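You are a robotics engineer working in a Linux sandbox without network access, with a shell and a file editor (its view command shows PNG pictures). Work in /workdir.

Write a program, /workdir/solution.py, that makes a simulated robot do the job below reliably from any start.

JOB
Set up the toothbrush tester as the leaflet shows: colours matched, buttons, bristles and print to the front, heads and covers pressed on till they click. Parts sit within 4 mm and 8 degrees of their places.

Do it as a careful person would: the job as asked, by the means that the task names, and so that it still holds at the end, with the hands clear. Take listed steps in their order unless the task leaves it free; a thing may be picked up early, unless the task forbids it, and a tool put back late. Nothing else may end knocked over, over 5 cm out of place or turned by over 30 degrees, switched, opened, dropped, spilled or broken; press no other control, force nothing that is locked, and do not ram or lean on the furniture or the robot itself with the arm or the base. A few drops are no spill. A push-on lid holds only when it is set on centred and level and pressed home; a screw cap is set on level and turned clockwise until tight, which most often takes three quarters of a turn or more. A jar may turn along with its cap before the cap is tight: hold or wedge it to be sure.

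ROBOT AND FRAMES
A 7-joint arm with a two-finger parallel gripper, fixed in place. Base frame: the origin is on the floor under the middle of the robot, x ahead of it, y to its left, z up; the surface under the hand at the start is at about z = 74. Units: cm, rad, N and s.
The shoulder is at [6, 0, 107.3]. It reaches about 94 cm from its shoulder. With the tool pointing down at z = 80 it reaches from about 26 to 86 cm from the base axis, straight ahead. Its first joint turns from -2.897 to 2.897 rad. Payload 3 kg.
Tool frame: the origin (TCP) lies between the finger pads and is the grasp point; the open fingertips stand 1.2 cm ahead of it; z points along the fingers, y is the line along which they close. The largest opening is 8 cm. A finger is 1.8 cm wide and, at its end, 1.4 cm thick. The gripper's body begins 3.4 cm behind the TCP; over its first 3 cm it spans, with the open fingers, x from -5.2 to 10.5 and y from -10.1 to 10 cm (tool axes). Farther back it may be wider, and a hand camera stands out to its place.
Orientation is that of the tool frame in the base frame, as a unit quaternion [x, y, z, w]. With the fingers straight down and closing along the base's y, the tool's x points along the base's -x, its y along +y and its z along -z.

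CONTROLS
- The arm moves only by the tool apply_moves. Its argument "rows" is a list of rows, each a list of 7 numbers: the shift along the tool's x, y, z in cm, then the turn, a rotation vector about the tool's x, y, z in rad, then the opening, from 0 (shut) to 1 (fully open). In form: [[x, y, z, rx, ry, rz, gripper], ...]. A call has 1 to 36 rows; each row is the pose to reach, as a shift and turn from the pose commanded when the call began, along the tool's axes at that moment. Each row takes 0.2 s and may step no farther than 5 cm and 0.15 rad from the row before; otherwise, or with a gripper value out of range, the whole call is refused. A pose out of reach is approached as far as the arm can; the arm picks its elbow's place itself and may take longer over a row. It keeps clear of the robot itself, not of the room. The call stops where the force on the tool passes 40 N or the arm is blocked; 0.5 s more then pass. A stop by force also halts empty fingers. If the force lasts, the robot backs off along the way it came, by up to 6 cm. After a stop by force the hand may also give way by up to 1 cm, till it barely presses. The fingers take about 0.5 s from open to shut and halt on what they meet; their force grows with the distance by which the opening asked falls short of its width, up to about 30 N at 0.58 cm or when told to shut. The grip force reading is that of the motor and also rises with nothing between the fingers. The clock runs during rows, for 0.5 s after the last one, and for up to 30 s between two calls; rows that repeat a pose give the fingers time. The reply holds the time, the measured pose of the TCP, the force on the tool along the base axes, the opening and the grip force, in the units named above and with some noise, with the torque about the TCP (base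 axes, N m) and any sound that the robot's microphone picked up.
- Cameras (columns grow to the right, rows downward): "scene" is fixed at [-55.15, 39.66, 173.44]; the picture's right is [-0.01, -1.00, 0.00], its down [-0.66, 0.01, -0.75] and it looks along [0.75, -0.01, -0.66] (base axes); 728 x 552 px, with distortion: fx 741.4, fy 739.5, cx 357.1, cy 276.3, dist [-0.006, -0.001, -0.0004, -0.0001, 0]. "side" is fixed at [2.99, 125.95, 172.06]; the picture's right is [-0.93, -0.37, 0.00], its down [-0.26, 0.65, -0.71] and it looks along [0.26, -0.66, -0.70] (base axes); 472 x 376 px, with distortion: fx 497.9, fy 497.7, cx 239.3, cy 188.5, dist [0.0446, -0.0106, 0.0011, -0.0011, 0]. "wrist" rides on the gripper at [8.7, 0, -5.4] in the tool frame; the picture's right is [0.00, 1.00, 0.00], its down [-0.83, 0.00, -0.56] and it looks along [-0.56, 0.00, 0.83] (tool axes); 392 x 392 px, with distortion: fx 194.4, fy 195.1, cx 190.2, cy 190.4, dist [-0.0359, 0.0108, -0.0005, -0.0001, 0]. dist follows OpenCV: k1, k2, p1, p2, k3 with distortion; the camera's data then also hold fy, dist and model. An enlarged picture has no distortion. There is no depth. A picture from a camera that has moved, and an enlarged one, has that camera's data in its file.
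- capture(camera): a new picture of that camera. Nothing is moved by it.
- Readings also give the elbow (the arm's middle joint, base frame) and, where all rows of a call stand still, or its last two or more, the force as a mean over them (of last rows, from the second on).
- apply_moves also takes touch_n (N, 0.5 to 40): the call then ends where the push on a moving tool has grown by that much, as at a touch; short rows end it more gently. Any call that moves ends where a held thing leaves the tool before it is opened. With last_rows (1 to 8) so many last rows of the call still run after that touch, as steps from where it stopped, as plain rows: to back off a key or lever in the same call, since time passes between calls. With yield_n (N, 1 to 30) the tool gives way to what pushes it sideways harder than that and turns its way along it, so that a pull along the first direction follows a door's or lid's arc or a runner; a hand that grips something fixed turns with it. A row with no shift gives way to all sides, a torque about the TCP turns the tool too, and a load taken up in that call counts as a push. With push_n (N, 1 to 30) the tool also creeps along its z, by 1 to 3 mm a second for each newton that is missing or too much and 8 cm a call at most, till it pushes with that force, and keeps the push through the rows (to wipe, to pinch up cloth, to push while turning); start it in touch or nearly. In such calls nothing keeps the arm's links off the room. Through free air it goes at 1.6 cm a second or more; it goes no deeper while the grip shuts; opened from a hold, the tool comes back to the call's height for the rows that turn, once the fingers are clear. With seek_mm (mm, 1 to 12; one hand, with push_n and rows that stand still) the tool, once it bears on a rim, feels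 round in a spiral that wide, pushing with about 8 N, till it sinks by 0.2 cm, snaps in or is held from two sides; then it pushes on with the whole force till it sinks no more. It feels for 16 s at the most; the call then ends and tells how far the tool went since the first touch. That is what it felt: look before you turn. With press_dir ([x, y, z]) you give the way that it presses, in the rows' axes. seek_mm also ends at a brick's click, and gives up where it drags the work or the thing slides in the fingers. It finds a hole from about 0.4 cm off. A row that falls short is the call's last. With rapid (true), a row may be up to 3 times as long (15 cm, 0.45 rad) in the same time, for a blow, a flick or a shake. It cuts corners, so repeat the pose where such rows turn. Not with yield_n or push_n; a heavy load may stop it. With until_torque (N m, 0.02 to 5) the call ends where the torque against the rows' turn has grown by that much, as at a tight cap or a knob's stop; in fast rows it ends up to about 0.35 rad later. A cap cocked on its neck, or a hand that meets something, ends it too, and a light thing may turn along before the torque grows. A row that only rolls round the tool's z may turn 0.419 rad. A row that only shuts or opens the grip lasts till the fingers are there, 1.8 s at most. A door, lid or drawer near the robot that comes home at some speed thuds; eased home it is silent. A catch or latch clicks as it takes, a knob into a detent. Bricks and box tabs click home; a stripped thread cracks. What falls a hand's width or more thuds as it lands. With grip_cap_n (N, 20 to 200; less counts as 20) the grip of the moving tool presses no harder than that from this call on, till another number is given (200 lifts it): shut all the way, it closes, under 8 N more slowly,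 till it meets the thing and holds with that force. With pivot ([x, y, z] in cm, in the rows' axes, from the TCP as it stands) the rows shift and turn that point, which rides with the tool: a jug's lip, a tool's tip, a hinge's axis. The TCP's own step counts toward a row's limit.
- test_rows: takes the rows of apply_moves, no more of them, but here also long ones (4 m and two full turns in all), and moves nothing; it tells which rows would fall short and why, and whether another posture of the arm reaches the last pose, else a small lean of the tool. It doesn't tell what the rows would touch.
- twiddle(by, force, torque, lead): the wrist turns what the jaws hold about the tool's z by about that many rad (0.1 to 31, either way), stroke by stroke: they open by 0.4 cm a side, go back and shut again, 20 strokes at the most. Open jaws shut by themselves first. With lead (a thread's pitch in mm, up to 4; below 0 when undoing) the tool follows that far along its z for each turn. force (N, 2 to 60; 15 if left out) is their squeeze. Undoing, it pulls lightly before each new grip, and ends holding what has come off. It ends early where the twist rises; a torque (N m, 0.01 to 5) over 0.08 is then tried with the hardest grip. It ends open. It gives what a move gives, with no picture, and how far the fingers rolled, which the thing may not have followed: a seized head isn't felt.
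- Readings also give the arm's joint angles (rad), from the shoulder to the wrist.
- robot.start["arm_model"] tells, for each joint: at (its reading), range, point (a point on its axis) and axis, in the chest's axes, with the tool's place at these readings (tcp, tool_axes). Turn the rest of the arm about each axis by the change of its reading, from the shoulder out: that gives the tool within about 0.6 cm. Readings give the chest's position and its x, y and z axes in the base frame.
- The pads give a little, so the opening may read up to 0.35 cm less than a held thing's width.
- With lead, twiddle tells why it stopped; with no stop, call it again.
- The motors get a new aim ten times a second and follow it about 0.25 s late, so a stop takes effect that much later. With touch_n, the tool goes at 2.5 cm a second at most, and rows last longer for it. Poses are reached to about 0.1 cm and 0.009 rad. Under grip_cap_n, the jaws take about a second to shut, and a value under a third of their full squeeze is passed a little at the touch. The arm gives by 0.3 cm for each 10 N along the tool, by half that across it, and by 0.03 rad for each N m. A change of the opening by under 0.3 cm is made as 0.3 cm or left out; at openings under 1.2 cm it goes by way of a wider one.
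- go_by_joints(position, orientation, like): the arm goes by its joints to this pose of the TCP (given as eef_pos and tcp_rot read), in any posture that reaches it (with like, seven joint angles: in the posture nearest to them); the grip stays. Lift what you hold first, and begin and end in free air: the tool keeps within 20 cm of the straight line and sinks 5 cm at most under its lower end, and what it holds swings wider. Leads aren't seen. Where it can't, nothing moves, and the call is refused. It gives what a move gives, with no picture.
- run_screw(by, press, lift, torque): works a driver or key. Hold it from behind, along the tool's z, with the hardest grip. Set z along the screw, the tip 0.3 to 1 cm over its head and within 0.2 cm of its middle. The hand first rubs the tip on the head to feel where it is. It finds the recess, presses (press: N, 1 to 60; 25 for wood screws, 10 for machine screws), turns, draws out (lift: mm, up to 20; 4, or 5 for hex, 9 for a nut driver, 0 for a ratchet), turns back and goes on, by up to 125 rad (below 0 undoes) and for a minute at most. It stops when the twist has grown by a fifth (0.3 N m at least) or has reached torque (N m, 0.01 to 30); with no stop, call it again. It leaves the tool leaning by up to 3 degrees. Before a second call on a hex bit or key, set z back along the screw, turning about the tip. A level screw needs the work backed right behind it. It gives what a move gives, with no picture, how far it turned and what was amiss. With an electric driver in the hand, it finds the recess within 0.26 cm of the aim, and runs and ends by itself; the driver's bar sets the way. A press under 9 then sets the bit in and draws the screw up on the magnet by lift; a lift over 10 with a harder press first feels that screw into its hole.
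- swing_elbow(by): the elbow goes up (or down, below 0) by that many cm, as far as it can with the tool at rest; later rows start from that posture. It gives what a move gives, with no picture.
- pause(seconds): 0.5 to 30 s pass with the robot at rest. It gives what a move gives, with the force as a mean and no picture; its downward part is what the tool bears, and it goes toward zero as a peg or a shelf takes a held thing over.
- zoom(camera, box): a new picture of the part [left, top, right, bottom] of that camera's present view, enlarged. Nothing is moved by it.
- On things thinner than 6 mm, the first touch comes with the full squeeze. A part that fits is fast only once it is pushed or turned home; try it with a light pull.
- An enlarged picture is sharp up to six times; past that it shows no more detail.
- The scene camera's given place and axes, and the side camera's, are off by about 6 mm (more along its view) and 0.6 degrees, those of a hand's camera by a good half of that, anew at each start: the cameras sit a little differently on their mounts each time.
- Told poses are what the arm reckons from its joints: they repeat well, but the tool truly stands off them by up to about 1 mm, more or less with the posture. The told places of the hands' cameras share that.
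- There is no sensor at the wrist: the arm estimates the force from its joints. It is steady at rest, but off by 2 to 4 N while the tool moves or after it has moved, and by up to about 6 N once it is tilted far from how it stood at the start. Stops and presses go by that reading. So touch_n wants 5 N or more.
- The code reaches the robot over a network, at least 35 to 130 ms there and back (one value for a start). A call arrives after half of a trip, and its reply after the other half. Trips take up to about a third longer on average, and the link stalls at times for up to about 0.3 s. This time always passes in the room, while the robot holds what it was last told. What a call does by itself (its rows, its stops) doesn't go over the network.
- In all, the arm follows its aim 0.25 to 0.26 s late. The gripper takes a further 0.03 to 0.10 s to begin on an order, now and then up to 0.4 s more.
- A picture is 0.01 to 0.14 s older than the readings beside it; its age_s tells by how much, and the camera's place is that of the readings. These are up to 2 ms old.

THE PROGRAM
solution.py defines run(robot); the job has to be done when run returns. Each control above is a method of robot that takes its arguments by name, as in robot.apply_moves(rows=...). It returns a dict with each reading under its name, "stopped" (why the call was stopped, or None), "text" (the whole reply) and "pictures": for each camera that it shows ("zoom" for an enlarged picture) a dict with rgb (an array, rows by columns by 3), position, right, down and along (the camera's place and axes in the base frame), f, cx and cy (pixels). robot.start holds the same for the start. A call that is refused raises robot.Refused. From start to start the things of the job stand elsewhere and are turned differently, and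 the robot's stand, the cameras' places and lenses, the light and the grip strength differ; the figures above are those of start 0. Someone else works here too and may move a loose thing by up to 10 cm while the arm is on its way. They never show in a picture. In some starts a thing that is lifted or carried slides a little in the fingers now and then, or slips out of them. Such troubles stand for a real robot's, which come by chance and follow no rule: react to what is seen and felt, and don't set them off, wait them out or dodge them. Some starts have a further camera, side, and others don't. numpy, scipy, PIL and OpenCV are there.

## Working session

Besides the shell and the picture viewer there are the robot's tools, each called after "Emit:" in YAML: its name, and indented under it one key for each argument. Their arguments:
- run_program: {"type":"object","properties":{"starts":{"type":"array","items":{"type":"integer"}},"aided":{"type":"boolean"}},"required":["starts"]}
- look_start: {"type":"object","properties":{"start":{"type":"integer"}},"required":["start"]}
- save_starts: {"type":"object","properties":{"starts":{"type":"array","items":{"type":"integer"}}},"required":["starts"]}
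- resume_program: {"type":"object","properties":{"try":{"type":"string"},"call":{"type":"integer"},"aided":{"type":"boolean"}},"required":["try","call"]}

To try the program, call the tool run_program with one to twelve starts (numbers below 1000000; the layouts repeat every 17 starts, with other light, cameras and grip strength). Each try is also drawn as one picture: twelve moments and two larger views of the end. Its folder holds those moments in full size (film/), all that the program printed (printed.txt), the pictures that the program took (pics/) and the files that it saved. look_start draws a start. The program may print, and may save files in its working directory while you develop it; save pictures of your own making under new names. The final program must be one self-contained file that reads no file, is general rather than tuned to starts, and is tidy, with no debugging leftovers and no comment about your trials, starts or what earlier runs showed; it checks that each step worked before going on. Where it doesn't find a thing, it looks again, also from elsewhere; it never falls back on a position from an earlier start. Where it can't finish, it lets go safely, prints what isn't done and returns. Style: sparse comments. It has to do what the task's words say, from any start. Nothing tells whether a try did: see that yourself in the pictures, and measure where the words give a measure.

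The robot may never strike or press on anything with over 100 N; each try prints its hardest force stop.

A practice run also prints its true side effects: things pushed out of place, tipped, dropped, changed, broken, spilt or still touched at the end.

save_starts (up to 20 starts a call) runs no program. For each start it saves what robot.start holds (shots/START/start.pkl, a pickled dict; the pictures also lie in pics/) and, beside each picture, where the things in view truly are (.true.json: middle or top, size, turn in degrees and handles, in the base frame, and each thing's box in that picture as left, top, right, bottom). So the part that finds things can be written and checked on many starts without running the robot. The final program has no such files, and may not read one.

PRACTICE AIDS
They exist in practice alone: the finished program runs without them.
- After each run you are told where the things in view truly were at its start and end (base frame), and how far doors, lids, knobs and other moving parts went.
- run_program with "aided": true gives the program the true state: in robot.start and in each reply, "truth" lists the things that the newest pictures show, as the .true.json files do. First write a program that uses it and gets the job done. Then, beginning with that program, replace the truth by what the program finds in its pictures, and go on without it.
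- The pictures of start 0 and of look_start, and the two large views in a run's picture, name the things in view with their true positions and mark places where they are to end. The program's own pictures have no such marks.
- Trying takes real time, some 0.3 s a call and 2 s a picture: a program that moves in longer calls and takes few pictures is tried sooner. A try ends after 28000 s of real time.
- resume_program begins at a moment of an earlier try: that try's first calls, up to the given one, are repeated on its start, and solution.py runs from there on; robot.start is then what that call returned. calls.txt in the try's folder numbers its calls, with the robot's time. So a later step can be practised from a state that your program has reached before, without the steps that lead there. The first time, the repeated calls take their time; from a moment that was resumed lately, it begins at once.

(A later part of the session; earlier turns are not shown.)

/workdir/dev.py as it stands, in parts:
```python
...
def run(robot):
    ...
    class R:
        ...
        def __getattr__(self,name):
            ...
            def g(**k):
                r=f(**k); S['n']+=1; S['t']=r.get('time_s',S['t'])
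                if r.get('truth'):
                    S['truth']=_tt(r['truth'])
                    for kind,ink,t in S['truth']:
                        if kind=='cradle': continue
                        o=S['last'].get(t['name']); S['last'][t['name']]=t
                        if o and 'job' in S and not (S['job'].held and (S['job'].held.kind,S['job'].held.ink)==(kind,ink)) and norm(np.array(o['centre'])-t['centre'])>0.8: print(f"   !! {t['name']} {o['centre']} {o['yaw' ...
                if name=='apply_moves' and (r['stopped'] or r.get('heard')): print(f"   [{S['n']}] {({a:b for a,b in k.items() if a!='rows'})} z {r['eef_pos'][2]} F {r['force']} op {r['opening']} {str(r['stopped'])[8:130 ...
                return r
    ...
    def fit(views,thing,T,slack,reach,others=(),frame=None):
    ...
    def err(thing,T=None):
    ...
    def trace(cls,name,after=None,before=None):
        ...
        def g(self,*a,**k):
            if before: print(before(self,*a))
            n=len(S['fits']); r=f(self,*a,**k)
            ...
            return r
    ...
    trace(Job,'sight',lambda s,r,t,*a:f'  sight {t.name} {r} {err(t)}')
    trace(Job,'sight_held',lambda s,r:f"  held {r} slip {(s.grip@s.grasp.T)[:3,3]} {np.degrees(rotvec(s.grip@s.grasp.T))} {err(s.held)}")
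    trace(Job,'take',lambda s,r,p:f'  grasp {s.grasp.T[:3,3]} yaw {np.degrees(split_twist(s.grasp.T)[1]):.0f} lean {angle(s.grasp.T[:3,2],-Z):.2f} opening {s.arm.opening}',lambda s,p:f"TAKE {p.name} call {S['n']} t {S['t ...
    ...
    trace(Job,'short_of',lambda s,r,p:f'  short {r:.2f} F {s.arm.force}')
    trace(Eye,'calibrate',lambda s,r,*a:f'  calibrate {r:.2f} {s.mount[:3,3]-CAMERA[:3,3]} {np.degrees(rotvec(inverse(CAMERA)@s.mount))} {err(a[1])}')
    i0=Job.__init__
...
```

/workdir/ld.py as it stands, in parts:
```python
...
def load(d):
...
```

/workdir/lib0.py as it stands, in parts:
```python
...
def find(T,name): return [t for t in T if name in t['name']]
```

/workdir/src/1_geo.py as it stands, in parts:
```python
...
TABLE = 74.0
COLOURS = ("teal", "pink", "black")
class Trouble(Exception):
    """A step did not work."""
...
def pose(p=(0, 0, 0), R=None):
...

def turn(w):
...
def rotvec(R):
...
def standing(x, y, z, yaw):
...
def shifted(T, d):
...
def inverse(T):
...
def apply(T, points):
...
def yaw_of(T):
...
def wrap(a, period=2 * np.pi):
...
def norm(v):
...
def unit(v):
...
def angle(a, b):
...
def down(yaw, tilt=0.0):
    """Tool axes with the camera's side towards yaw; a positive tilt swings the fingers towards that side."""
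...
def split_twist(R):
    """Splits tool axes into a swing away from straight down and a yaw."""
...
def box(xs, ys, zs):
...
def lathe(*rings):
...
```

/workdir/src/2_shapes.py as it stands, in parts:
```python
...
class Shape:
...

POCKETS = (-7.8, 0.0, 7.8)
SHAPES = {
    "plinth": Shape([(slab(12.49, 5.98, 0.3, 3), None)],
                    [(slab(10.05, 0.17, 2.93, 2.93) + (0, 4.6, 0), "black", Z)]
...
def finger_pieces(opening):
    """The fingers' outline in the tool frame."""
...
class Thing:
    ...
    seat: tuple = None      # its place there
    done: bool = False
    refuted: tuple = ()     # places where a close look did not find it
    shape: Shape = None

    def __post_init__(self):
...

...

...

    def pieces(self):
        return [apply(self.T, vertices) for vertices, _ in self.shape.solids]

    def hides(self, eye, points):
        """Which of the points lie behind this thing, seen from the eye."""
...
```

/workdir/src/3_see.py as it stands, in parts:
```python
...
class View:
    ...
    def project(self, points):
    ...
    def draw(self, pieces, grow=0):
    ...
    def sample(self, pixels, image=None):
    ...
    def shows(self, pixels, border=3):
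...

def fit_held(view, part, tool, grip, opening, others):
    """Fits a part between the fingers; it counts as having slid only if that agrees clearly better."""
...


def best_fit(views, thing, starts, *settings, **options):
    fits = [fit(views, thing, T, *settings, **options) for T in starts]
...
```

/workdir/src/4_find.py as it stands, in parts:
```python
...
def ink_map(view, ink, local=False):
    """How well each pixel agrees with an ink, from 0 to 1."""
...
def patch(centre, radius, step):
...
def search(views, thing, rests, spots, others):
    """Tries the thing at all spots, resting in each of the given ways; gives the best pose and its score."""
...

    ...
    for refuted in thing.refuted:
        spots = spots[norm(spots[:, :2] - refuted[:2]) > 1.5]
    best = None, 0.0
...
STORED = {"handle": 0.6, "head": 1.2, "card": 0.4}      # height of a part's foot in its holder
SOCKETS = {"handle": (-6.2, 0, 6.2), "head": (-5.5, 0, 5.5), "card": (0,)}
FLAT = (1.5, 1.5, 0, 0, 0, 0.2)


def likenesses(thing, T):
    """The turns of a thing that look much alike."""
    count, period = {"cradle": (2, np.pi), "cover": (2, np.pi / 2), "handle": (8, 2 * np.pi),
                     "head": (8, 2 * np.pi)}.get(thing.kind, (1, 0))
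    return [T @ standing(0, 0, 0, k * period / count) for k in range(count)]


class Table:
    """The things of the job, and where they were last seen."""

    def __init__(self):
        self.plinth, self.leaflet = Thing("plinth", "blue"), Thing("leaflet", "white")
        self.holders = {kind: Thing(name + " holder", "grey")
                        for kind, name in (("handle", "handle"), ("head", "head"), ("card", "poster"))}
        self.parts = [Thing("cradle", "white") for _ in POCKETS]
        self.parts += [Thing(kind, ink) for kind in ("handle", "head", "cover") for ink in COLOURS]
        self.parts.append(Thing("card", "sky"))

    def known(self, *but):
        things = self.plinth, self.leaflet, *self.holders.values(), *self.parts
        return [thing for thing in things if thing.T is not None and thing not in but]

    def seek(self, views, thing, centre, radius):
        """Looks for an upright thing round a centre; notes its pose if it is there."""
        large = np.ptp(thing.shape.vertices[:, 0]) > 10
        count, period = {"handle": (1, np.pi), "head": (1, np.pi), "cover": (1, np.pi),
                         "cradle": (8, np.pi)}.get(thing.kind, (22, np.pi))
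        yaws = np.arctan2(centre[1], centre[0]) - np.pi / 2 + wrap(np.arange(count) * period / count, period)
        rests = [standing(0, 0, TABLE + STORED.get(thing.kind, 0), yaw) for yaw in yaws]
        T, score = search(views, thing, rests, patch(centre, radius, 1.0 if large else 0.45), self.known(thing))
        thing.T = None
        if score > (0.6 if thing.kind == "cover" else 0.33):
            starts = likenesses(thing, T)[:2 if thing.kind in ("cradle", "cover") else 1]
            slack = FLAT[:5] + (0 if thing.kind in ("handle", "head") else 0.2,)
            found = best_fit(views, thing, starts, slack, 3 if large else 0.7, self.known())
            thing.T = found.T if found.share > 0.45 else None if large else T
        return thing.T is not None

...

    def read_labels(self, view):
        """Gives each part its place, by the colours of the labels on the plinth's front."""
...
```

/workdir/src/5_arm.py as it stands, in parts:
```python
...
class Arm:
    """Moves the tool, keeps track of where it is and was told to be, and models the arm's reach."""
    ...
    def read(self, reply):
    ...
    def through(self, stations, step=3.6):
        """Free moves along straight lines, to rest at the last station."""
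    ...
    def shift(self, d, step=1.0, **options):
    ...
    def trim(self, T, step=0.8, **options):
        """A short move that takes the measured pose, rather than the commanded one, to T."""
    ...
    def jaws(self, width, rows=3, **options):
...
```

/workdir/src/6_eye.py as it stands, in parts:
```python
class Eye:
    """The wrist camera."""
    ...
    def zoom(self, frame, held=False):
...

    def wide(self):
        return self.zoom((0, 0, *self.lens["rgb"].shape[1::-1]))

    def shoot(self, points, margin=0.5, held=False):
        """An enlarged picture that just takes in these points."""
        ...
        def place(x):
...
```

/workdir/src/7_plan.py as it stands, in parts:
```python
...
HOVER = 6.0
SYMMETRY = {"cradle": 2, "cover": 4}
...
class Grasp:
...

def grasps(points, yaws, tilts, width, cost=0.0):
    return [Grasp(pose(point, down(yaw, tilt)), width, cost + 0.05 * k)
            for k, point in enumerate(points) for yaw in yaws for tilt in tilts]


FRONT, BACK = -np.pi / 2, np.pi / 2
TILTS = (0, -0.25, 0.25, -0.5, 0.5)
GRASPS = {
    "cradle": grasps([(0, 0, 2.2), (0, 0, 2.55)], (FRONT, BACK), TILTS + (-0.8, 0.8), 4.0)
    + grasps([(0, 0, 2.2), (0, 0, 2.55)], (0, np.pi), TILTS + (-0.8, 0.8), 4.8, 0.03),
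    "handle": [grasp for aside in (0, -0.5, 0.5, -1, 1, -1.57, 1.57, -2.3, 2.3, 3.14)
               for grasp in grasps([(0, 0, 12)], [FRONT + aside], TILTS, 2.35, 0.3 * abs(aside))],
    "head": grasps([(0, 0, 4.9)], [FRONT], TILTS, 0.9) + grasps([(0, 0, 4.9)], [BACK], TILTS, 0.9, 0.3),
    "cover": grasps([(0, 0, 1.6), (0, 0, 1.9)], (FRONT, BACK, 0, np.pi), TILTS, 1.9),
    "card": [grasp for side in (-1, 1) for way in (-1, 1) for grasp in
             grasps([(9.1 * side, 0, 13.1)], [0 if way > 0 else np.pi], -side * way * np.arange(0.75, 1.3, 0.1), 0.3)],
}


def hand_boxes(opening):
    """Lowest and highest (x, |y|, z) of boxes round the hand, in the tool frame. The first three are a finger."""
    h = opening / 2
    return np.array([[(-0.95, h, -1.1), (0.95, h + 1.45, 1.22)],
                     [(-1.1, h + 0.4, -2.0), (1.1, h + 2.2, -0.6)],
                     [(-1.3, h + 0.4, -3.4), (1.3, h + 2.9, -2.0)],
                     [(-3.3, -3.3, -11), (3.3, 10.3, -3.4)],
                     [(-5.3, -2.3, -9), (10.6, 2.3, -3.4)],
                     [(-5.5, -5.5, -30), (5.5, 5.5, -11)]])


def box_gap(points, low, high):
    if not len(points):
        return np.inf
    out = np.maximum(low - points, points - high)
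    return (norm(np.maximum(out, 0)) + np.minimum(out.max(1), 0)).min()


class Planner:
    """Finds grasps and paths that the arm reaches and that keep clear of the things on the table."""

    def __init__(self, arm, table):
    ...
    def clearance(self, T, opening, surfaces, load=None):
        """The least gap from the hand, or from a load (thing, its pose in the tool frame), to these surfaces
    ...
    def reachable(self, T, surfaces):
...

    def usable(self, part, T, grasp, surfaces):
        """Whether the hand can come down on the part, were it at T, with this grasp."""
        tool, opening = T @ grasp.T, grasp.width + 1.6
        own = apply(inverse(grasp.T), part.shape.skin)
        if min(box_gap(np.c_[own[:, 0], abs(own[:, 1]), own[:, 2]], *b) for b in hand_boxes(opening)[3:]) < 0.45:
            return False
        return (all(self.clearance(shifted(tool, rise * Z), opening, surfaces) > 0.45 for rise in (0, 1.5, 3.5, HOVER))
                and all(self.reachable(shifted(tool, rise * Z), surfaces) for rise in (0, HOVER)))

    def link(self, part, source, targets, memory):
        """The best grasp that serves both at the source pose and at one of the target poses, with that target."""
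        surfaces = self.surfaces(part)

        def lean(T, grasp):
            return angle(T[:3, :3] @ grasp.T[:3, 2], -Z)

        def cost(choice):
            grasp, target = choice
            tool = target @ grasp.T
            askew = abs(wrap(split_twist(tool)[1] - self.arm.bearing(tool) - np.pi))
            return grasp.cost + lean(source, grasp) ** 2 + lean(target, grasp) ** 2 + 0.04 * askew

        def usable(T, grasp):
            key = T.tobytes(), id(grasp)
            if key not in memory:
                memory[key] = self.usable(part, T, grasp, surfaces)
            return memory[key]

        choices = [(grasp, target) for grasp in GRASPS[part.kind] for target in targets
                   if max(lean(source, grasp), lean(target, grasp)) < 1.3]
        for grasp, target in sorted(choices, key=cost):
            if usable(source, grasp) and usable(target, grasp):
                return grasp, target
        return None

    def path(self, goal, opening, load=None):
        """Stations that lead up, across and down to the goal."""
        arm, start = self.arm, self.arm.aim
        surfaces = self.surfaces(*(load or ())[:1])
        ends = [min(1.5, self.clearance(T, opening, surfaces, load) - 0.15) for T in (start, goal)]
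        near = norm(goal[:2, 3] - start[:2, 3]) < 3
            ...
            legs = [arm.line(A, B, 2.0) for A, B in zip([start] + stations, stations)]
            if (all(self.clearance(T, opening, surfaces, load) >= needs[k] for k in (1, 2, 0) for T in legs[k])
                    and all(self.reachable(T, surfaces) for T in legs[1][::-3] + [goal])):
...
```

```bash
cd /workdir; cp -r src src_old1; python - <<'E'
s=open('src/2_shapes.py').read()
s=s.replace('''    done: bool = False
''','''    done: bool = False
    fallen: bool = False    # it may lie any way up
''')
s=s.replace('''/ 2


    def pieces''','''/ 2

    def resting(self, R):
        """The pose with these axes in which the thing touches the table at the origin."""
        return pose((0, 0, TABLE - (self.shape.vertices @ R[2]).min()), R)

    def pieces''')
open('src/2_shapes.py','w').write(s)

s=open('src/3_see.py').read()
a=s.index("def fit_held("); b=s.index("def best_fit(")
s=s[:a]+'''def fit_held(view, part, tool, grip, opening, others, far=False):
    """Fits a part between the fingers; it counts as having slid only if that agrees clearly better."""
    fingers = Thing("fingers", "grey", tool, shape=Shape([(piece, None) for piece in finger_pieces(opening)]))
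    settings = dict(others=[*others, fingers], frame=tool)
    spin = 0.03 if part.kind in ROUND else 0.005
    still = fit([view], part, tool @ grip, (0.04, 0.04, 0.04, 0.005, 0.005, spin), 0.1, **settings)
    slides = [(0, 0)]
    if far:
        slides = [(swing, drop) for swing in np.linspace(-0.6, 0.6, 7) for drop in np.arange(-0.7, 3.6, 0.7)]
    elif still.share < 0.85:
        slides = [(swing, drop) for swing in (0, -0.2, 0.2) for drop in (0, 0.5, 1.0)]
    starts = [shifted(tool @ pose(R=turn(swing * Y)) @ grip, -drop * Z) for swing, drop in slides]
    slid = best_fit([view], part, starts, (0.4, 0.05, 0.4, 0.01, 0.1, 3 * spin), 0.4, **settings)
    return slid if slid.share > still.share + 0.05 else still


'''+s[b:]
open('src/3_see.py','w').write(s)

s=open('src/2_shapes.py').read()
s=s.replace('''POCKETS = (-7.8, 0.0, 7.8)
''','''POCKETS = (-7.8, 0.0, 7.8)
ROUND = ("handle", "head")
''')
open('src/2_shapes.py','w').write(s)

s=open('src/4_find.py').read()
s=s.replace('''        spots = spots[norm(spots[:, :2] - refuted[:2]) > 1.5]''','''        spots = spots[norm(spots[:, :2] - refuted[:2]) > 1.5]''')
a=s.index("FLAT = ("); b=s.index("    def read_labels(")
s=s[:a]+'''FLAT = (1.5, 1.5, 0, 0, 0, 0.2)
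TIPS = {                                                # turns from upright in which a fallen part may rest
    "cradle": [0 * X, 1.57 * X, 1.57 * Y, 2.7 * X, 2.6 * Y],
    "handle": [tip * X for tip in (0, 1.57, 1.3, 1.85, 0.9)],
    "head": [tip * X for tip in (0, 1.57, 1.3, 1.85)],
    "cover": [0 * X, 1.57 * X, np.pi * X],
    "card": [tip * X for tip in (0, 1.57, -1.57, 1.3, -1.3, 0.6, -0.6)],
}


def likenesses(thing, T):
    """The turns of a thing about its own axis that look much alike."""
    count, period = {"cradle": (2, np.pi), "cover": (2, np.pi / 2), "handle": (8, 2 * np.pi),
                     "head": (8, 2 * np.pi)}.get(thing.kind, (1, 0))
    return [T @ standing(0, 0, 0, k * period / count) for k in range(count)]


class Table:
    """The things of the job, and where they were last seen."""

    def __init__(self):
        self.plinth, self.leaflet = Thing("plinth", "blue"), Thing("leaflet", "white")
        self.holders = {kind: Thing(name + " holder", "grey")
                        for kind, name in (("handle", "handle"), ("head", "head"), ("card", "poster"))}
        self.parts = [Thing("cradle", "white") for _ in POCKETS]
        self.parts += [Thing(kind, ink) for kind in ("handle", "head", "cover") for ink in COLOURS]
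        self.parts.append(Thing("card", "sky"))
        self.views = []

    def known(self, *but):
        things = self.plinth, self.leaflet, *self.holders.values(), *self.parts
        return [thing for thing in things if thing.T is not None and thing not in but]

    def raised(self, spots):
        """The spots, lifted onto the plinth or a holder where they lie over one."""
        spots = spots.copy()
        for stand in self.known(self.leaflet, *self.parts):
            top = stand.shape.vertices.max(0)
            spots[(abs(apply(inverse(stand.T), spots))[:, :2] < top[:2]).all(1), 2] = top[2]
        return spots

    def seek(self, views, thing, centre, radius):
        """Looks for an upright thing round a centre; notes its pose if it is there."""
        large = np.ptp(thing.shape.vertices[:, 0]) > 10
        count = 22 if large else 8 if thing.kind == "cradle" else 1
        yaws = np.arctan2(centre[1], centre[0]) - np.pi / 2 + wrap(np.arange(count) * np.pi / count, np.pi)
        rests = [standing(0, 0, TABLE + STORED.get(thing.kind, 0), yaw) for yaw in yaws]
        T, score = search(views, thing, rests, patch(centre, radius, 1.0 if large else 0.45), self.known(thing))
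        thing.T = None
        if score > (0.6 if thing.kind == "cover" else 0.33):
            starts = [T] if thing.kind in ROUND else likenesses(thing, T)
            slack = FLAT[:5] + (0 if thing.kind in ROUND else 0.2,)
            found = best_fit(views, thing, starts, slack, 3 if large else 0.7, self.known())
            thing.T = found.T if found.share > 0.45 else None if large else T
        return thing.T is not None

    def seek_stored(self, views, part):
        """Looks for a part in the sockets of its holder."""
        holder = self.holders[part.kind]
        if holder.T is None:
            return False
        sockets = apply(holder.T, box(SOCKETS[part.kind], (0,), (0,))) * (1, 1, 0)
        rest = pose((0, 0, TABLE + STORED[part.kind]), holder.T[:3, :3])
        T, score = search(views, part, [rest], np.vstack([patch(s, 0.3, 0.15) for s in sockets]), self.known(part))
        part.T = shifted(rest, sockets[norm(sockets - T[:3, 3]).argmin()]) if score > 0.2 else None
        return part.T is not None

    def guesses(self, views, part, spots):
        """For each way that a fallen part may rest, the pose that its colour suggests; the likeliest first."""
        found = []
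        for tip in TIPS[part.kind]:
            rests = [part.resting(turn(yaw * Z) @ turn(tip)) for yaw in np.arange(24) * np.pi / 12]
            lifted = self.raised(spots)
            found.append(search(views, part, rests, np.vstack([spots, lifted[lifted[:, 2] > 0]]), self.known(part)))
        return [T for T, score in sorted(found, key=lambda guess: -guess[1]) if score > 0.3]

    def settle(self, views, part):
        """Measures the whole pose of a fallen part in close views; tells whether it is there."""
        starts, pivot = [], pose(part.shape.vertices.mean(0))
        for T in self.guesses(views, part, patch(part.middle(), 3, 0.3)):
            if part.kind in ROUND:
                ends = [T] if T[2, 2] > 0.9 else [T, T @ pivot @ pose(R=turn(np.pi * Y)) @ inverse(pivot)]
                starts += [like for end in ends for like in likenesses(part, end)[::2]]
            else:
                middle = pose(part.middle(T))
                yaws = np.arange(8) * np.pi / 4 if part.kind != "card" else (0, np.pi)
                starts += [middle @ standing(0, 0, 0, yaw) @ inverse(middle) @ T for yaw in yaws]
        if not starts:
            return False
        reach = 0.6 + 0.06 * np.ptp(part.shape.vertices)
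        found = best_fit(views, part, starts, (1, 1, 0.5, 0.1, 0.1, 0.3), reach, self.known())
        found = best_fit(views, part, likenesses(part, found.T), (0.5, 0.5, 0.5, 0.2, 0.2, 0.2), 0.4, self.known())
        if found.share > 0.55:
            part.T = found.T
        return found.share > 0.55

    def take_stock(self, views, held=None):
        """Finds the leaflet, the holders and the loose parts; gives the parts that it could not find."""
        self.views, centre = views, self.plinth.T[:3, 3]
        loose = [part for part in self.parts if not part.done and part is not held]
        for part in loose:
            part.T = None
        self.follow(views, self.leaflet, centre, 60)
        for kind in ("card", "handle", "cradle", "cover", "head"):
            parts = sorted((part for part in loose if part.kind == kind and not part.fallen),
                           key=lambda part: part.ink != "pink")
            holder = self.holders.get(kind)
            if holder and parts and self.seek(views, parts[0], centre, 65):
                self.follow(views, holder, parts[0].T[:3, 3], 8)
            elif holder and holder.T is not None:
                self.follow(views, holder, holder.T[:3, 3], 14)
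            for part in parts:
                if kind not in ROUND or not self.seek_stored(views, part):
                    self.seek(views, part, centre, 65)
        for part in loose:
            if part.fallen:
                part.T = next(iter(self.guesses(views, part, patch(centre, 65, 0.6))), None)
        return [part for part in loose if part.T is None]

    def follow(self, views, thing, centre, radius):
        """Looks for a large thing unless it is seen where it was. It keeps its pose if it is not found."""
        before = thing.T
        if before is None or fit(views, thing, before, (0.2, 0.2, 0, 0, 0, 0.01), 0.3, self.known()).share < 0.6:
            if not self.seek(views, thing, centre, radius):
                thing.T = before

    def bare(self, points):
        """Whether the last wide pictures show the bare table at all these points."""
        seen = np.zeros(len(points))
        for view in self.views:
            pixels = view.project(points)
            seen = np.maximum(seen, view.sample(pixels, ink_map(view, "table"))[0] * view.shows(pixels))
        return seen > 0.6

'''+s[b:]
open('src/4_find.py','w').write(s)

s=open('src/6_eye.py').read()
s=s.replace('''    def wide(self):
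        return self.zoom((0, 0, *self.lens["rgb"].shape[1::-1]))
''','''    def wide(self, load=()):
        view = self.zoom((0, 0, *self.lens["rgb"].shape[1::-1]))
        view.blind |= view.draw(load, grow=6)
        return view
''')
open('src/6_eye.py','w').write(s)

s=open('src/7_plan.py').read()
a=s.index("def grasps(points"); b=s.index("def hand_boxes(")
s=s[:a]+'''def grasps(points, yaws, tilts, width, cost=0.0):
    return [Grasp(pose(point, down(yaw, tilt)), width, cost + 0.05 * k)
            for k, point in enumerate(points) for yaw in yaws for tilt in tilts]


FRONT, BACK = -np.pi / 2, np.pi / 2
TILTS = (0, -0.25, 0.25, -0.5, 0.5)
GRASPS = {
    "cradle": grasps([(0, 0, 2.2), (0, 0, 2.55)], (FRONT, BACK), TILTS + (-0.8, 0.8), 4.0)
    + grasps([(0, 0, 2.2), (0, 0, 2.55)], (0, np.pi), TILTS + (-0.8, 0.8), 4.8, 0.03),
    "handle": [grasp for aside in (0, -0.5, 0.5, -1, 1, -1.57, 1.57, -2.3, 2.3, 3.14)
               for grasp in grasps([(0, 0, 12)], [FRONT + aside], TILTS, 2.35, 0.3 * abs(aside))],
    "head": [grasp for aside in (0, -0.5, 0.5, -1, 1, -1.57, 1.57, -2.3, 2.3, 3.14)
             for grasp in grasps([(0, 0, 4.9)], [FRONT + aside], TILTS, 0.9, 0.3 * abs(aside))],
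    "cover": grasps([(0, 0, 1.6), (0, 0, 1.9)], (FRONT, BACK, 0, np.pi), TILTS, 1.9),
    "card": [grasp for side in (-1, 1) for way, cost in ((1, 0), (-1, 2.5)) for grasp in
             grasps([(9.0 * side, 0, 13.0)], [0 if side * way > 0 else np.pi],
                    -way * np.array([0, 0.3, 0.6, 0.85, 0.95, 1.05, 1.2]), 0.3, cost)],
}
# Where a lying part is taken: heights along its axis, and how far above that axis.
LYING = {"cradle": ((2.45, 1.7, 1.1), (0, 0.7, 1.4)), "handle": ((11.3, 9.5), (0.1, 0.45, 0.8)),
         "head": ((4.9,), (0.4, 0.7, 0.95)), "cover": ((1.5, 1.0), (0.45, 0.8)), "card": ((), ())}


def grasps_for(part):
    """The ways to take a part as it rests."""
    R = part.T[:3, :3]
    if R[2, 2] > 0.8:
        return GRASPS[part.kind]
    if part.kind in ROUND:
        across = [(unit(np.cross(R[:, 2], Z)), 2.45 if part.kind == "handle" else 0.9)]
    else:
        across = [(R[:, k], np.ptp(part.shape.vertices[:, k])) for k in (0, 1) if abs(R[2, k]) < 0.35]
    found = []
    for axis, width in across:
        for y in (axis, -axis):
            z = -unit(Z - y * y[2])
            axes = np.c_[np.cross(y, z), y, z]
            heights, lifts = LYING[part.kind]
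            found += [Grasp(inverse(part.T) @ pose(apply(part.T, height * Z) - lift * z, axes @ turn(tilt * Y)),
                            width, 0.05 * k + 0.3 * lift)
                      for k, height in enumerate(heights) for lift in lifts for tilt in np.arange(-0.45, 0.8, 0.15)]
    return found


'''+s[b:]
a=s.index("    def usable(")
b=s.index("    def path(")
s=s[:a]+'''    def usable(self, part, T, grasp, surfaces):
        """Whether the hand can come down on the part, were it at T, with this grasp."""
        tool, opening = T @ grasp.T, grasp.width + 1.6
        own = apply(inverse(grasp.T), part.shape.skin)
        if min(box_gap(np.c_[own[:, 0], abs(own[:, 1]), own[:, 2]], *b) for b in hand_boxes(opening)[3:]) < 0.3:
            return False
        return (all(self.clearance(shifted(tool, rise * Z), opening, surfaces) > 0.42 for rise in (0, 1.5, 3.5, HOVER))
                and all(self.reachable(shifted(tool, rise * Z), surfaces) for rise in (0, HOVER)))

    def takes(self, part, options):
        """Those of the grasps with which the hand gets at the part where it is."""
        surfaces = self.surfaces(part)
        return [grasp for grasp in options if self.usable(part, part.T, grasp, surfaces)]

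    def link(self, part, options, targets, check=None):
        """The best of the grasps that serves at one of the targets, given as (pose, cost), with that pose."""
        surfaces = self.surfaces(part)

        def lean(T, grasp):
            return angle(T[:3, :3] @ grasp.T[:3, 2], -Z)

        def cost(choice):
            grasp, target, extra = choice
            tool = target @ grasp.T
            askew = abs(wrap(split_twist(tool)[1] - self.arm.bearing(tool) - np.pi))
            shunned = sum(norm(rotvec(inverse(grasp.T) @ T)) < 0.2 for T in part.shunned)
            return grasp.cost + extra + lean(part.T, grasp) ** 2 + lean(target, grasp) ** 2 + 0.04 * askew + 0.2 * shunned

        choices = [(grasp, target, extra) for grasp in options for target, extra in targets if lean(target, grasp) < 1.45]
        for grasp, target, _ in sorted(choices, key=cost):
            if self.usable(part, target, grasp, surfaces) and (check is None or check(grasp, target)):
                return grasp, target
        return None

    def stopovers(self, part):
        """Poses on free spots of the table, with their costs, from which the part is easier to take."""
        surfaces, plinth = self.surfaces(part), self.table.plinth.T
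        spots = apply(plinth, box(np.arange(-36, 37, 3), np.arange(-21, 16, 3), (0,)))
        around = lathe((0, 4))[::4]
        spots = spots[self.table.bare((spots[:, None] + around).reshape(-1, 3)).reshape(len(spots), -1).mean(1) > 0.7]
        room = np.array([min(norm((surfaces - spot)[:, :2]).min(), 13) for spot in spots])
        merit = room - 0.25 * abs(norm(spots[:, :2]) - 52)
        chosen = []
        for k in np.argsort(-merit):
            if room[k] > 4 and len(chosen) < 4 and all(norm(spots[k] - spot) > 8 for spot in chosen):
                chosen.append(spots[k])
        tips = [(0 * X, 0.0)]
        if part.kind in SYMMETRY:
            angles = ((0.4, 1), (1.57, 2), (1.95, 3)) if part.T[2, 2] < -0.5 else ((0.4, 1),)
            tips += [(tip * axis, cost) for tip, cost in angles for axis in (X, -X, Y, -Y)]
        found = []
        for k, spot in enumerate(chosen):
            for tip, cost in tips:
                for yaw in np.arange(12) * np.pi / 6:
                    T = part.resting(turn(yaw * Z) @ turn(tip))
                    T = shifted(T, (spot - part.middle(T)) * (1, 1, 0))
                    corners = part.shape.vertices
                    if box_gap(apply(inverse(T), surfaces), corners.min(0), corners.max(0)) > 2:
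                        found.append((T, cost + 0.1 * k))
        return found

'''+s[b:]
s=s.replace('''            if (all(self.clearance(T, opening, surfaces, load) >= needs[k]''','''            if not near and load and min(load[0].points(T @ load[1])[:, 2].min() for T in legs[1]) < TABLE + 4.5:
                continue
            if (all(self.clearance(T, opening, surfaces, load) >= needs[k]''')
open('src/7_plan.py','w').write(s)
s=open('src/2_shapes.py').read()
s=s.replace('''    shape: Shape = None
''','''    shunned: tuple = ()     # grasps that came to nothing
    shape: Shape = None
''')
open('src/2_shapes.py','w').write(s)
E
cat > src/8_job.py <<'E'


# ---------------------------------------------------------------- the job

ENTRY = {"cradle": 0.7, "handle": 1.0, "head": 1.8, "cover": 1.8, "card": 2.0}     # how deep a part goes on
CLICKING = ("head", "cover")
PLAY = {    # how far a thing that takes a part may be from where it was last seen
    "plinth": (0.3, 0.3, 0.05, 0, 0, 0.01), "cradle": (0.1, 0.1, 0.02, 0, 0, 0.02),
    "handle": (0.2, 0.2, 0.02, 0.015, 0.015, 0.03), "head": (0.3, 0.3, 0.02, 0.01, 0.01, 0.08),
}
TRIES = 9


class Job:
    def __init__(self, robot):
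        self.arm = Arm(robot)
        self.eye = Eye(self.arm)
        self.table = Table()
        self.planner = Planner(self.arm, self.table)
        self.plinth = self.table.plinth
        self.first_bearing = self.arm.bearing(self.arm.at)
        self.held = self.grip = None

    # ------------------------------------------------------------ moving

    def go(self, goal):
        """Takes the tool to a pose by a clear path; tells whether there was one."""
        stations = self.planner.path(goal, max(self.arm.opening, self.arm.width), self.held and (self.held, self.grip))
        if stations is None:
            return False
        arrived = self.arm.through(stations)
        self.check_grip()
        if not arrived:
            raise Trouble("the arm was stopped on its way")
        return True

    def check_grip(self):
        part = self.held
        if part:
            part.T = self.arm.at @ self.grip
            if self.arm.opening < 0.1:
                self.held, part.T, part.fallen, part.refuted = None, None, True, ()
                raise Trouble(f"the {part.name} slipped out")

    def let_go(self):
        arm = self.arm
        arm.follow([shifted(arm.aim, (arm.at[2, 3] - arm.aim[2, 3]) * Z)])
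        arm.jaws(arm.opening + 1.7, 4)
        self.held = None
        arm.shift(HOVER * Z, 0.8)

    def view_from(self, target, yaw, elevation, distance):
        station = self.eye.station(target, yaw, elevation, distance)
        surfaces = self.planner.surfaces(self.held)
        return self.planner.clearance(station, 8, surfaces, self.held and (self.held, self.grip)) > 2 and self.go(station)

    def views_of(self, thing, distance, margin, count):
        """Close pictures of a thing from several sides."""
        middle, views = thing.middle(), []
        for aside, elevation in ((0.7, 1.05), (-0.7, 1.05), (0, 1.45), (1.7, 1.15), (-1.7, 1.15), (0, 0.8), (3.1, 1.3)):
            yaw = np.arctan2(middle[1], middle[0]) + np.pi + aside
            if len(views) < count and any(self.view_from(middle, yaw, elevation, distance + more) for more in (0, 8, 18)):
                views.append(self.eye.shoot(thing.points(), margin))
        return views

    # ------------------------------------------------------------ looking round

    def find_plinth(self):
        for swing in (0, 0.7, -0.7, 1.4, -1.4, 2.1, -2.1):
            bearing = np.clip(self.first_bearing + swing, -2.2, 2.2)
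            middle = np.array([55 * np.cos(bearing), 55 * np.sin(bearing), TABLE])
            if self.view_from(middle, bearing + np.pi, 1.35, 46):
                if self.table.seek([self.eye.wide()], self.plinth, middle, 45):
                    return
        raise Trouble("the plinth was not found")

    def overview(self, wider=False):
        """Wide pictures of the table round the plinth."""
        T, front = self.plinth.T, yaw_of(self.plinth.T) + FRONT
        spots = [((-36, 0, 0), 1.33, 44), ((-14, 0, 0), 1.33, 42), ((0, 29, 13), 0.75, 52), ((10, 0, 0), 1.33, 42),
                 ((30, 0, 0), 1.33, 44)]
        if wider:
            spots = [((u, v, 0), 1.2, 45) for u, v in ((48, -5), (25, 18), (0, 12), (-25, 18), (-50, 5), (0, -12))]
        views = []
        for target, elevation, distance in spots:
            if any(self.view_from(apply(T, target), front, elevation, distance + more) for more in (0, 7)):
                views.append(self.eye.wide(self.held.pieces() if self.held else ()))
        return views

    def calibrate(self, wide):
        top, front = apply(self.plinth.T, 3 * Z), yaw_of(self.plinth.T) + FRONT
        views = []
        for aside, elevation, distance in ((0, 1.5, 27), (-1.5, 1.35, 30), (1.4, 1.35, 30), (0.8, 1.0, 29),
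                                           (-0.7, 1.1, 36), (0, 0.85, 28)):
            if self.view_from(top, front + aside, elevation, distance):
                views.append(self.eye.shoot(self.plinth.points(), 1.0))
        if len(views) < 4 or self.eye.calibrate(views + wide, self.plinth) > 0.6:
            raise Trouble("the camera could not be calibrated")
        if not any(self.table.read_labels(view) for view in views[::-1]):
            raise Trouble("the labels could not be read")

    def prepare(self):
        self.arm.through([shifted(self.arm.at, max(0, TABLE + 40 - self.arm.at[2, 3]) * Z)])
        self.find_plinth()
        views = self.overview()
        self.table.seek(views, self.table.leaflet, self.plinth.T[:3, 3], 60)
        self.calibrate(views)
        self.take_stock(views)

    def take_stock(self, views):
        if self.table.take_stock(views, self.held):
            self.table.take_stock(views + self.overview(wider=True), self.held)

    def survey(self):
        """Looks anew where everything is."""
        self.arm.through([shifted(self.arm.at, 3 * Z)])
        self.check_grip()
        if not self.held:
            self.arm.width = 8
        views, before = self.overview(), self.plinth.T
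        self.table.follow(views, self.plinth, before[:3, 3], 14)
        for part in self.table.parts:
            if part.done:
                part.T = self.plinth.T @ inverse(before) @ part.T
        self.take_stock(views)

    # ------------------------------------------------------------ looking closely

    def sight(self, thing, slack, reach, starts=None):
        """Measures a thing's pose anew in an enlarged picture; tells whether it was where it should be."""
        view = self.eye.shoot(thing.points(), reach)
        found = best_fit([view], thing, starts or [thing.T], slack, reach, self.table.known())
        if found.share > 0.5:
            thing.T = found.T
        return found.share > 0.5

    def sight_held(self):
        """Measures how the part sits between the fingers."""
        self.check_grip()
        part, tool = self.held, self.arm.at
        for far in (False, True, False):
            view = self.eye.shoot(part.points(), 4 if far else 0.8, held=True)
            found = fit_held(view, part, tool, self.grip, self.arm.opening, self.table.known(), far)
            if found.share > 0.55:
                part.T, self.grip = found.T, inverse(tool) @ found.T
            if found.share > 0.7 and not far:
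                break
        return found.share > 0.55

    def refute(self, part):
        part.refuted += (part.middle(),) * (part.fallen or len(part.refuted) % 2)
        raise Trouble(f"the {part.name} is not where it seemed to be")

    def examine(self, part):
        """Finds out how a fallen part lies."""
        views = self.views_of(part, 17 + 0.6 * np.ptp(part.shape.vertices), 3, 3)
        if len(views) < 2 or not self.table.settle(views, part):
            self.refute(part)

    def examine_card(self, card):
        """Measures the card from its face, and tells its front by the dark band at the foot of the print."""
        views = self.views_of(card, 28, 1.5, 2)
        found = fit(views, card, card.T, (1, 1, 0.05, 0.01, 0.01, 0.1), 1.0, self.table.known())
        if found.share < 0.5:
            self.refute(card)
        card.T = found.T
        view = max(views, key=lambda view: abs(unit(apply(inverse(card.T), view.camera[:3, 3]))[1]))
        foot, middle = (np.median(view.sample(view.project(apply(card.T, box(np.arange(-8, 9), (0,), (z,)))))[..., 0])
                        for z in (3.0, 7.0))
        if (foot < 0.6 * middle) != (apply(inverse(card.T), view.camera[:3, 3])[1] < 0):
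            card.T = card.T @ standing(0, 0, 0, np.pi)

    # ------------------------------------------------------------ taking parts

    def goal(self, part):
        yaw = yaw_of(part.base.T if part.kind == "cover" else self.plinth.T)
        return standing(*apply(part.base.T, part.seat), yaw)

    def goals(self, part):
        count = SYMMETRY.get(part.kind, 1)
        return [(self.goal(part) @ standing(0, 0, 0, 2 * np.pi * k / count), 0.0) for k in range(count)]

    def second_grasp(self, card, grasp, T):
        """A grasp that serves for mounting the card, to which the fingers can slide while it stands at T."""
        surfaces = self.planner.surfaces(card)
        options = [other for other in GRASPS["card"] if other.T[:3, 1] @ grasp.T[:3, 1] > 0]
        return self.planner.link(card, options, self.goals(card),
                                 lambda other, _: self.planner.usable(card, T, other, surfaces))

    def route(self, part, options):
        """Chooses a grasp and where to bring the part with it: to its place, or else to a stopover."""
        check = (lambda grasp, T: self.second_grasp(part, grasp, T)) if part.kind == "card" else None
        choice = (self.planner.link(part, options, self.goals(part))
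                  or self.planner.link(part, options, self.planner.stopovers(part), check))
        if choice is None:
            raise Trouble(f"there is no way to bring the {part.name} to its place")
        return choice

    def take(self, part):
        arm = self.arm
        if part.T is None:
            raise Trouble(f"the {part.name} was not found")
        if part.fallen:
            self.examine(part)
        elif part.kind == "card":
            self.examine_card(part)
        for _ in range(3):
            grasp, _ = self.route(part, self.planner.takes(part, grasps_for(part)))
            arm.width = min(grasp.width + 2.0, 8)
            believed, shunned = part.T, part.shunned
            part.shunned += (grasp.T,)
            if not self.go(shifted(part.T @ grasp.T, HOVER * Z)):
                raise Trouble(f"there is no way to the {part.name}")
            part.shunned = shunned
            measured = part.fallen or part.kind == "card"
            if not self.sight(part, (0.3, 0.3, 0, 0, 0, 0.02) if measured else FLAT, 0.6,
                              None if measured else likenesses(part, part.T)):
                self.refute(part)
            change = inverse(believed) @ part.T
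            if norm(change[:3, 3]) < 0.6 and norm(rotvec(change)) < 0.2:
                break
        part.shunned += (grasp.T,)
        tool = part.T @ grasp.T
        arm.trim(shifted(tool, (HOVER - 0.5) * Z))
        if not arm.trim(tool, 0.5, touch_n=9):
            arm.shift(HOVER * Z)
            raise Trouble(f"the hand met something at the {part.name}")
        arm.jaws(0, 5)
        if arm.opening < 0.1 or abs(arm.opening - grasp.width) > 0.55:
            arm.jaws(grasp.width + 2.0)
            arm.shift(HOVER * Z)
            raise Trouble(f"the fingers did not close on the {part.name}")
        part.shunned = shunned
        self.held, self.grip = part, inverse(grasp.T)
        arm.shift(HOVER * Z, 0.8)

    def deliver(self, part):
        if not self.sight_held():
            targets = self.planner.stopovers(part)
            choice = self.planner.link(part, [Grasp(inverse(self.grip), self.arm.opening, 0)], targets)
            if choice and part.kind != "card":
                return self.set_down(part, choice[1])
        grasp, target = self.route(part, [Grasp(inverse(self.grip), self.arm.opening, 0)])
        if norm(target[:3, 3] - self.goal(part)[:3, 3]) > 0.01:
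            self.set_down(part, target)
        elif part.kind == "card":
            self.mount_card(part)
        else:
            self.mount(part, inverse(self.goal(part)) @ target)

    def set_down(self, part, T):
        """Stands the part on the table, to take it anew."""
        arm = self.arm
        if not self.go(shifted(T, HOVER * Z) @ inverse(self.grip)):
            raise Trouble(f"there is no way to set the {part.name} down")
        self.sight_held()
        arm.trim(shifted(T, 2 * Z) @ inverse(self.grip))
        arm.trim(shifted(T, -1.0 * Z) @ inverse(self.grip), 0.15, touch_n=7)
        self.check_grip()
        if part.kind == "card":
            return self.regrip(part, T)
        self.let_go()
        part.fallen = True

    def regrip(self, card, T):
        """Slides the loosened fingers along the standing card to a grasp that serves for mounting."""
        arm = self.arm
        choice = self.second_grasp(card, Grasp(inverse(self.grip), 0.3, 0), T)
        if choice:
            arm.jaws(0.9, 6)
            arm.trim(T @ choice[0].T, 0.5)
            arm.jaws(0, 5)
            self.grip = inverse(choice[0].T)
        arm.shift(HOVER * Z, 0.8)

    # ------------------------------------------------------------ mounting parts

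    def aim(self, part):
        self.sight_held()
        if not self.sight(part.base, PLAY[part.base.kind], 0.5):
            raise Trouble(f"the {part.base.name} is not where it was")

    def short_of(self, part):
        return (self.arm.at @ self.grip)[2, 3] - self.goal(part)[2, 3]

    def feel(self):
        """Lets the tool feel round for the opening under the part."""
        way = [float(v) for v in -self.arm.aim[2, :3]]
        self.arm.follow([self.arm.aim] * 3, push_n=10, seek_mm=4, press_dir=way)
        self.check_grip()

    def push(self, limit, home):
        """Pushes down in small steps, up to a force; tells whether the part went home."""
        for _ in range(14):
            if home() or self.arm.force[2] > limit:
                break
            self.arm.shift(-0.2 * Z, 0.07)
        return home()

    def clicked(self):
        return any("snap" in sound or "click" in sound for sound in self.arm.sounds)

    def mount(self, part, twist):
        arm, entry, clicks = self.arm, ENTRY[part.kind], part.kind in CLICKING

        def tool(rise):
            return shifted(self.goal(part) @ twist, rise * Z) @ inverse(self.grip)

        def entered():
            return self.short_of(part) < (1.1 if clicks else 0.3)

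        if not self.go(tool(HOVER)):
            raise Trouble(f"there is no way to bring the {part.name}")
        self.aim(part)
        for attempt in range(4):
            arm.trim(tool(entry + 1.2))
            self.aim(part)
            arm.trim(tool(entry + 0.35), 0.4)
            arm.sounds.clear()
            if arm.trim(tool(-0.4), 0.12, touch_n=11) or not entered():
                self.sight_held()
            if not entered() and (attempt or not clicks):
                self.feel()
            if entered():
                break
            arm.shift((entry + 1.2 - self.short_of(part)) * Z, 0.3)
        else:
            raise Trouble(f"the {part.name} did not go on")
        home = self.push(33, self.clicked) if clicks else self.push(14, lambda: self.short_of(part) < 0.2)
        self.let_go()
        part.T = self.goal(part)
        if clicks and not home:
            self.press_top(part)
        self.confirm(part)

    def press_top(self, part):
        """Presses a head or cover home with the shut fingertips."""
        arm = self.arm
        top = apply(part.T, part.shape.vertices[:, 2].max() * Z) + 1.2 * Z
        arm.jaws(0)
        if self.go(pose(top + 3 * Z, down(yaw_of(self.plinth.T) + FRONT))):
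            arm.shift(-3.3 * Z, 0.15, touch_n=8)
            self.push(35, self.clicked)
            arm.shift(HOVER * Z, 0.8)
        if not self.clicked():
            print(f"no click was heard from the {part.name}")

    def mount_card(self, card):
        """Dips the corner under the hand into the slot, draws it to the slot's end and swings the rest in."""
        arm, depth = self.arm, ENTRY["card"]
        side = np.sign(inverse(self.grip)[0, 3])

        def tool(lean, inset, dip):
            mouth = pose(((10 - inset) * side, 0, depth), turn(lean * side * Y))
            return self.goal(card) @ mouth @ pose((-10 * side, 0, -dip)) @ inverse(self.grip)

        def dipped():
            return apply(self.goal(card), depth * Z)[2] - apply(arm.at @ self.grip, 10 * side * X)[2]

        if not self.go(tool(0.13, 0.7, -4)):
            raise Trouble("there is no way to bring the card")
        self.aim(card)
        for _ in range(4):
            arm.trim(tool(0.13, 0.7, -1.0))
            self.aim(card)
            arm.trim(tool(0.13, 0.7, -0.4), 0.4)
            arm.trim(tool(0.13, 0.7, 0.9), 0.1, touch_n=6)
            if dipped() < 0.6:
                self.feel()
            if dipped() > 0.6:
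                break
        else:
            arm.shift(3 * Z, 0.4)
            raise Trouble("the card did not find the slot")
        beside = (arm.at[:3, 3] - tool(0.13, 0.7, 0.9)[:3, 3]) @ self.goal(card)[:3, 1] * self.goal(card)[:3, 1]
        stations = [tool(0.13, 0.7, 0.9), tool(0.13, -0.15, 0.9)] + [tool(lean, -0.15, 0.9) for lean in (0.08, 0.04, 0)]
        for T in stations:
            arm.trim(shifted(T, beside), 0.15)
        arm.trim(shifted(tool(0, -0.05, depth + 0.3), beside), 0.12, touch_n=7)
        self.check_grip()
        self.let_go()
        card.T = self.goal(card)
        self.confirm(card)

    def confirm(self, part):
        """Checks in a picture that the part sits in its place."""
        goal = part.T = self.goal(part)
        slack = (0.3, 0.3, 0.1, 0.01, 0.01, 0.05)
        seen = part.kind != "card" and self.sight(part, slack, 0.4)
        if not seen:
            views = self.views_of(part, 17 + 0.6 * np.ptp(part.shape.vertices), 1, 2)
            found = fit(views, part, goal, (0.5, 0.5, 0.5, 0.05, 0.05, 0.1), 0.8, self.table.known())
            seen, part.T = found.share > 0.5, found.T
        off = inverse(goal) @ part.T
        part.done = seen and norm(off[:3, 3]) < 0.35 and norm(rotvec(off)) < 0.12
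        if not seen:
            part.T, part.fallen = None, True
        if not part.done:
            raise Trouble(f"the {part.name} does not sit in its place")

    # ------------------------------------------------------------ the whole

    def persist(self, step, recover=None):
        """Repeats a step until it tells that it is done."""
        for _ in range(TRIES):
            try:
                if step():
                    return
            except Trouble as trouble:
                print(f"{trouble}; looking again")
                try:
                    recover and recover()
                except Trouble as trouble:
                    print(trouble)
        raise Trouble("giving up")

    def advance(self, part):
        if not self.held:
            self.take(part)
        self.deliver(part)
        return part.done

    def work(self):
        self.persist(lambda: self.prepare() or True)
        for part in self.table.parts:
            self.persist(lambda: self.advance(part), self.survey)


def run(robot):
    Job(robot).work()
E
python - <<'E'
d=open('/workdir/dev.py').read()
a=d.index("    trace(Job,'sight_held'"); b=d.index("    trace(Eye,'calibrate'")
d=d[:a]+'''    trace(Job,'sight_held',lambda s,r:f"  held {r} op {s.arm.opening} slip {(s.grip@S['grip0'])[:3,3]} {np.degrees(rotvec(s.grip@S['grip0']))} {err(s.held)}")
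    def took(s,r,p):
        S['grip0']=g=inverse(s.grip); return f'  grasp {g[:3,3]} yaw {np.degrees(split_twist(g)[1]):.0f} lean {angle(g[:3,2],-Z):.2f} opening {s.arm.opening}'
    trace(Job,'take',took,lambda s,p:f"TAKE {p.name} call {S['n']} t {S['t']}")
    for nm in ('mount','mount_card','set_down','regrip','press_top'): trace(Job,nm,None,lambda s,p,*a,nm=nm:f"{nm.upper()} {p.name} call {S['n']} t {S['t']}")
    trace(Job,'push',lambda s,r,*a:f'  push {r} F {s.arm.force} short {s.short_of(s.held) if s.held else 0:.2f}')
    trace(Job,'examine',lambda s,r,p:f'  examined {err(p)} up {p.T[2,:3]}')
    trace(Job,'examine_card',lambda s,r,p:f'  examined {err(p)}')
    trace(Job,'confirm',lambda s,r,p:f'  CONFIRMED {p.name} {err(p)}')
'''+d[b:]
d=d.replace("{str(r['stopped'])[8:130].replace('the force on the tool changed by as much as was asked; the commanded pose is now the measured one','TOUCH')}","{str(r['stopped'])[8:].split(';')[0].replace('the force on the tool changed by as much as was asked','TOUCH')}")
open('/workdir/dev.py','w').write(d)
E
sh mk.sh; python ts.py 2>&1 | tail -30
```

```text
_start8 6s plinth 1.00/0.1 ghea:0.86 gpos:0.63 wcra:0.95 wcra:0.90(15d) wcra:0.77 than:0.87 phan:0.81 bhan:0.67 thea:0.52 phea:0.93 bhea:0.64 tcov:0.88(-13d) pcov:0.77(32d) bcov:0.88(-17d) scar:0.80
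_start1 5s plinth 1.00/0.1 wlea:0.56 ghan:0.52 ghea:0.79 gpos:0.65 wcra:0.91 wcra:0.88 wcra:0.77 than:0.47 phan:0.66 bhan:0.41 thea:0.67 phea:0.88 bhea:0.68 tcov:0.77(-39d) pcov:0.77**0.6**(32d) bcov:0.88 scar:0.79
_start3 4s plinth 0.98/0.1 wlea:0.54 ghan:0.57 ghea:0.87 gpos:0.59 wcra:0.96 wcra:0.95**0.5**(90d) wcra:0.88 than:0.80 phan:0.81 bhan:0.57 thea:0.38 phea:0.79 bhea:0.46 tcov:0.77 pcov:0.77(-15d) bcov:0.88**0.7**(24d) scar:0.64
_start6 5s plinth 1.00/0.1 wlea:0.53 ghan:0.57 ghea:0.83 gpos:0.65 wcra:0.88 wcra:0.88 wcra:0.77 than:0.60 phan:0.62 bhan:0.45 thea:0.70 phea:0.73 bhea:0.57 tcov:0.95(-9d) pcov:0.77**0.5**(-35d) bcov:0.88(22d) scar:0.83
_start9 4s plinth 1.00/0.1 wlea:0.51 ghan:0.55 ghea:0.88 gpos:0.66 wcra:0.95 wcra:0.88 wcra:0.77 than:0.71 phan:0.74 bhan:0.58 thea:0.64 phea:0.75 bhea:0.49 tcov:0.88(-29d) pcov:0.95**0.8**(-26d) bcov:0.88(11d) scar:0.84
start11 5s plinth 1.00/0.1 wlea:0.51 ghan:0.71 ghea:0.80 gpos:0.65 wcra:0.93 wcra:0.88 wcra:0.77 than:0.77 phan:0.70 bhan:0.57 thea:0.49 phea:0.80 bhea:0.48 tcov:0.77(18d) pcov:0.77(14d) bcov:0.94(32d) scar:0.79
start12 4s plinth 1.00/0.1 wlea:0.58 ghan:0.55 ghea:0.83 gpos:0.65 wcra:0.88 wcra:0.88 wcra:0.77 than:0.87 phan:0.83 bhan:0.68 thea:0.33 phea:0.80 bhea:0.43 tcov:0.77(-17d) pcov:0.88(-41d) bcov:0.94(16d) scar:0.77
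start13 5s plinth 1.00/0.1 wlea:0.56 ghan:0.58 ghea:0.74 gpos:0.66 wcra:0.94 wcra:0.77 wcra:0.76 than:0.58 phan:0.64 bhan:0.48 thea:0.61 phea:0.87 bhea:0.71 tcov:0.88**0.8**(-18d) pcov:0.77**0.5**(8d) bcov:0.88(17d) scar:0.79
start14 4s plinth 1.00/0.1 wlea:0.47 ghan:0.55 ghea:0.82 gpos:0.64 wcra:0.98**0.7**(88d) wcra:0.98 wcra:0.81**0.5**(-90d) than:0.75 phan:0.86 bhan:0.64 thea:0.58 phea:0.81 bhea:0.62 tcov:0.77(21d) pcov:0.77 bcov:0.88(24d) scar:0.74
_start0 5s plinth 1.00/0.3 wlea:0.59 ghan:0.50 ghea:0.78 gpos:0.63 wcra:0.92 wcra:0.90 wcra:0.87 than:0.73 phan:0.80 bhan:0.65 thea:0.48 phea:0.81 bhea:0.43 tcov:0.77(-27d) pcov:0.73(15d) bcov:0.88(25d) scar:0.85
_start8 4s plinth 0.99/0.1 wlea:0.59 ghan:0.63 ghea:0.82 gpos:0.59**0.5** wcra:0.95 wcra:0.94(15d) wcra:0.77 than:0.83 phan:0.78 bhan:0.66 thea:0.38 phea:0.70 bhea:0.34 tcov:0.77(-13d) pcov:0.77**0.6**(32d) bcov:0.88**0.5**(27d) scar:0.75
```

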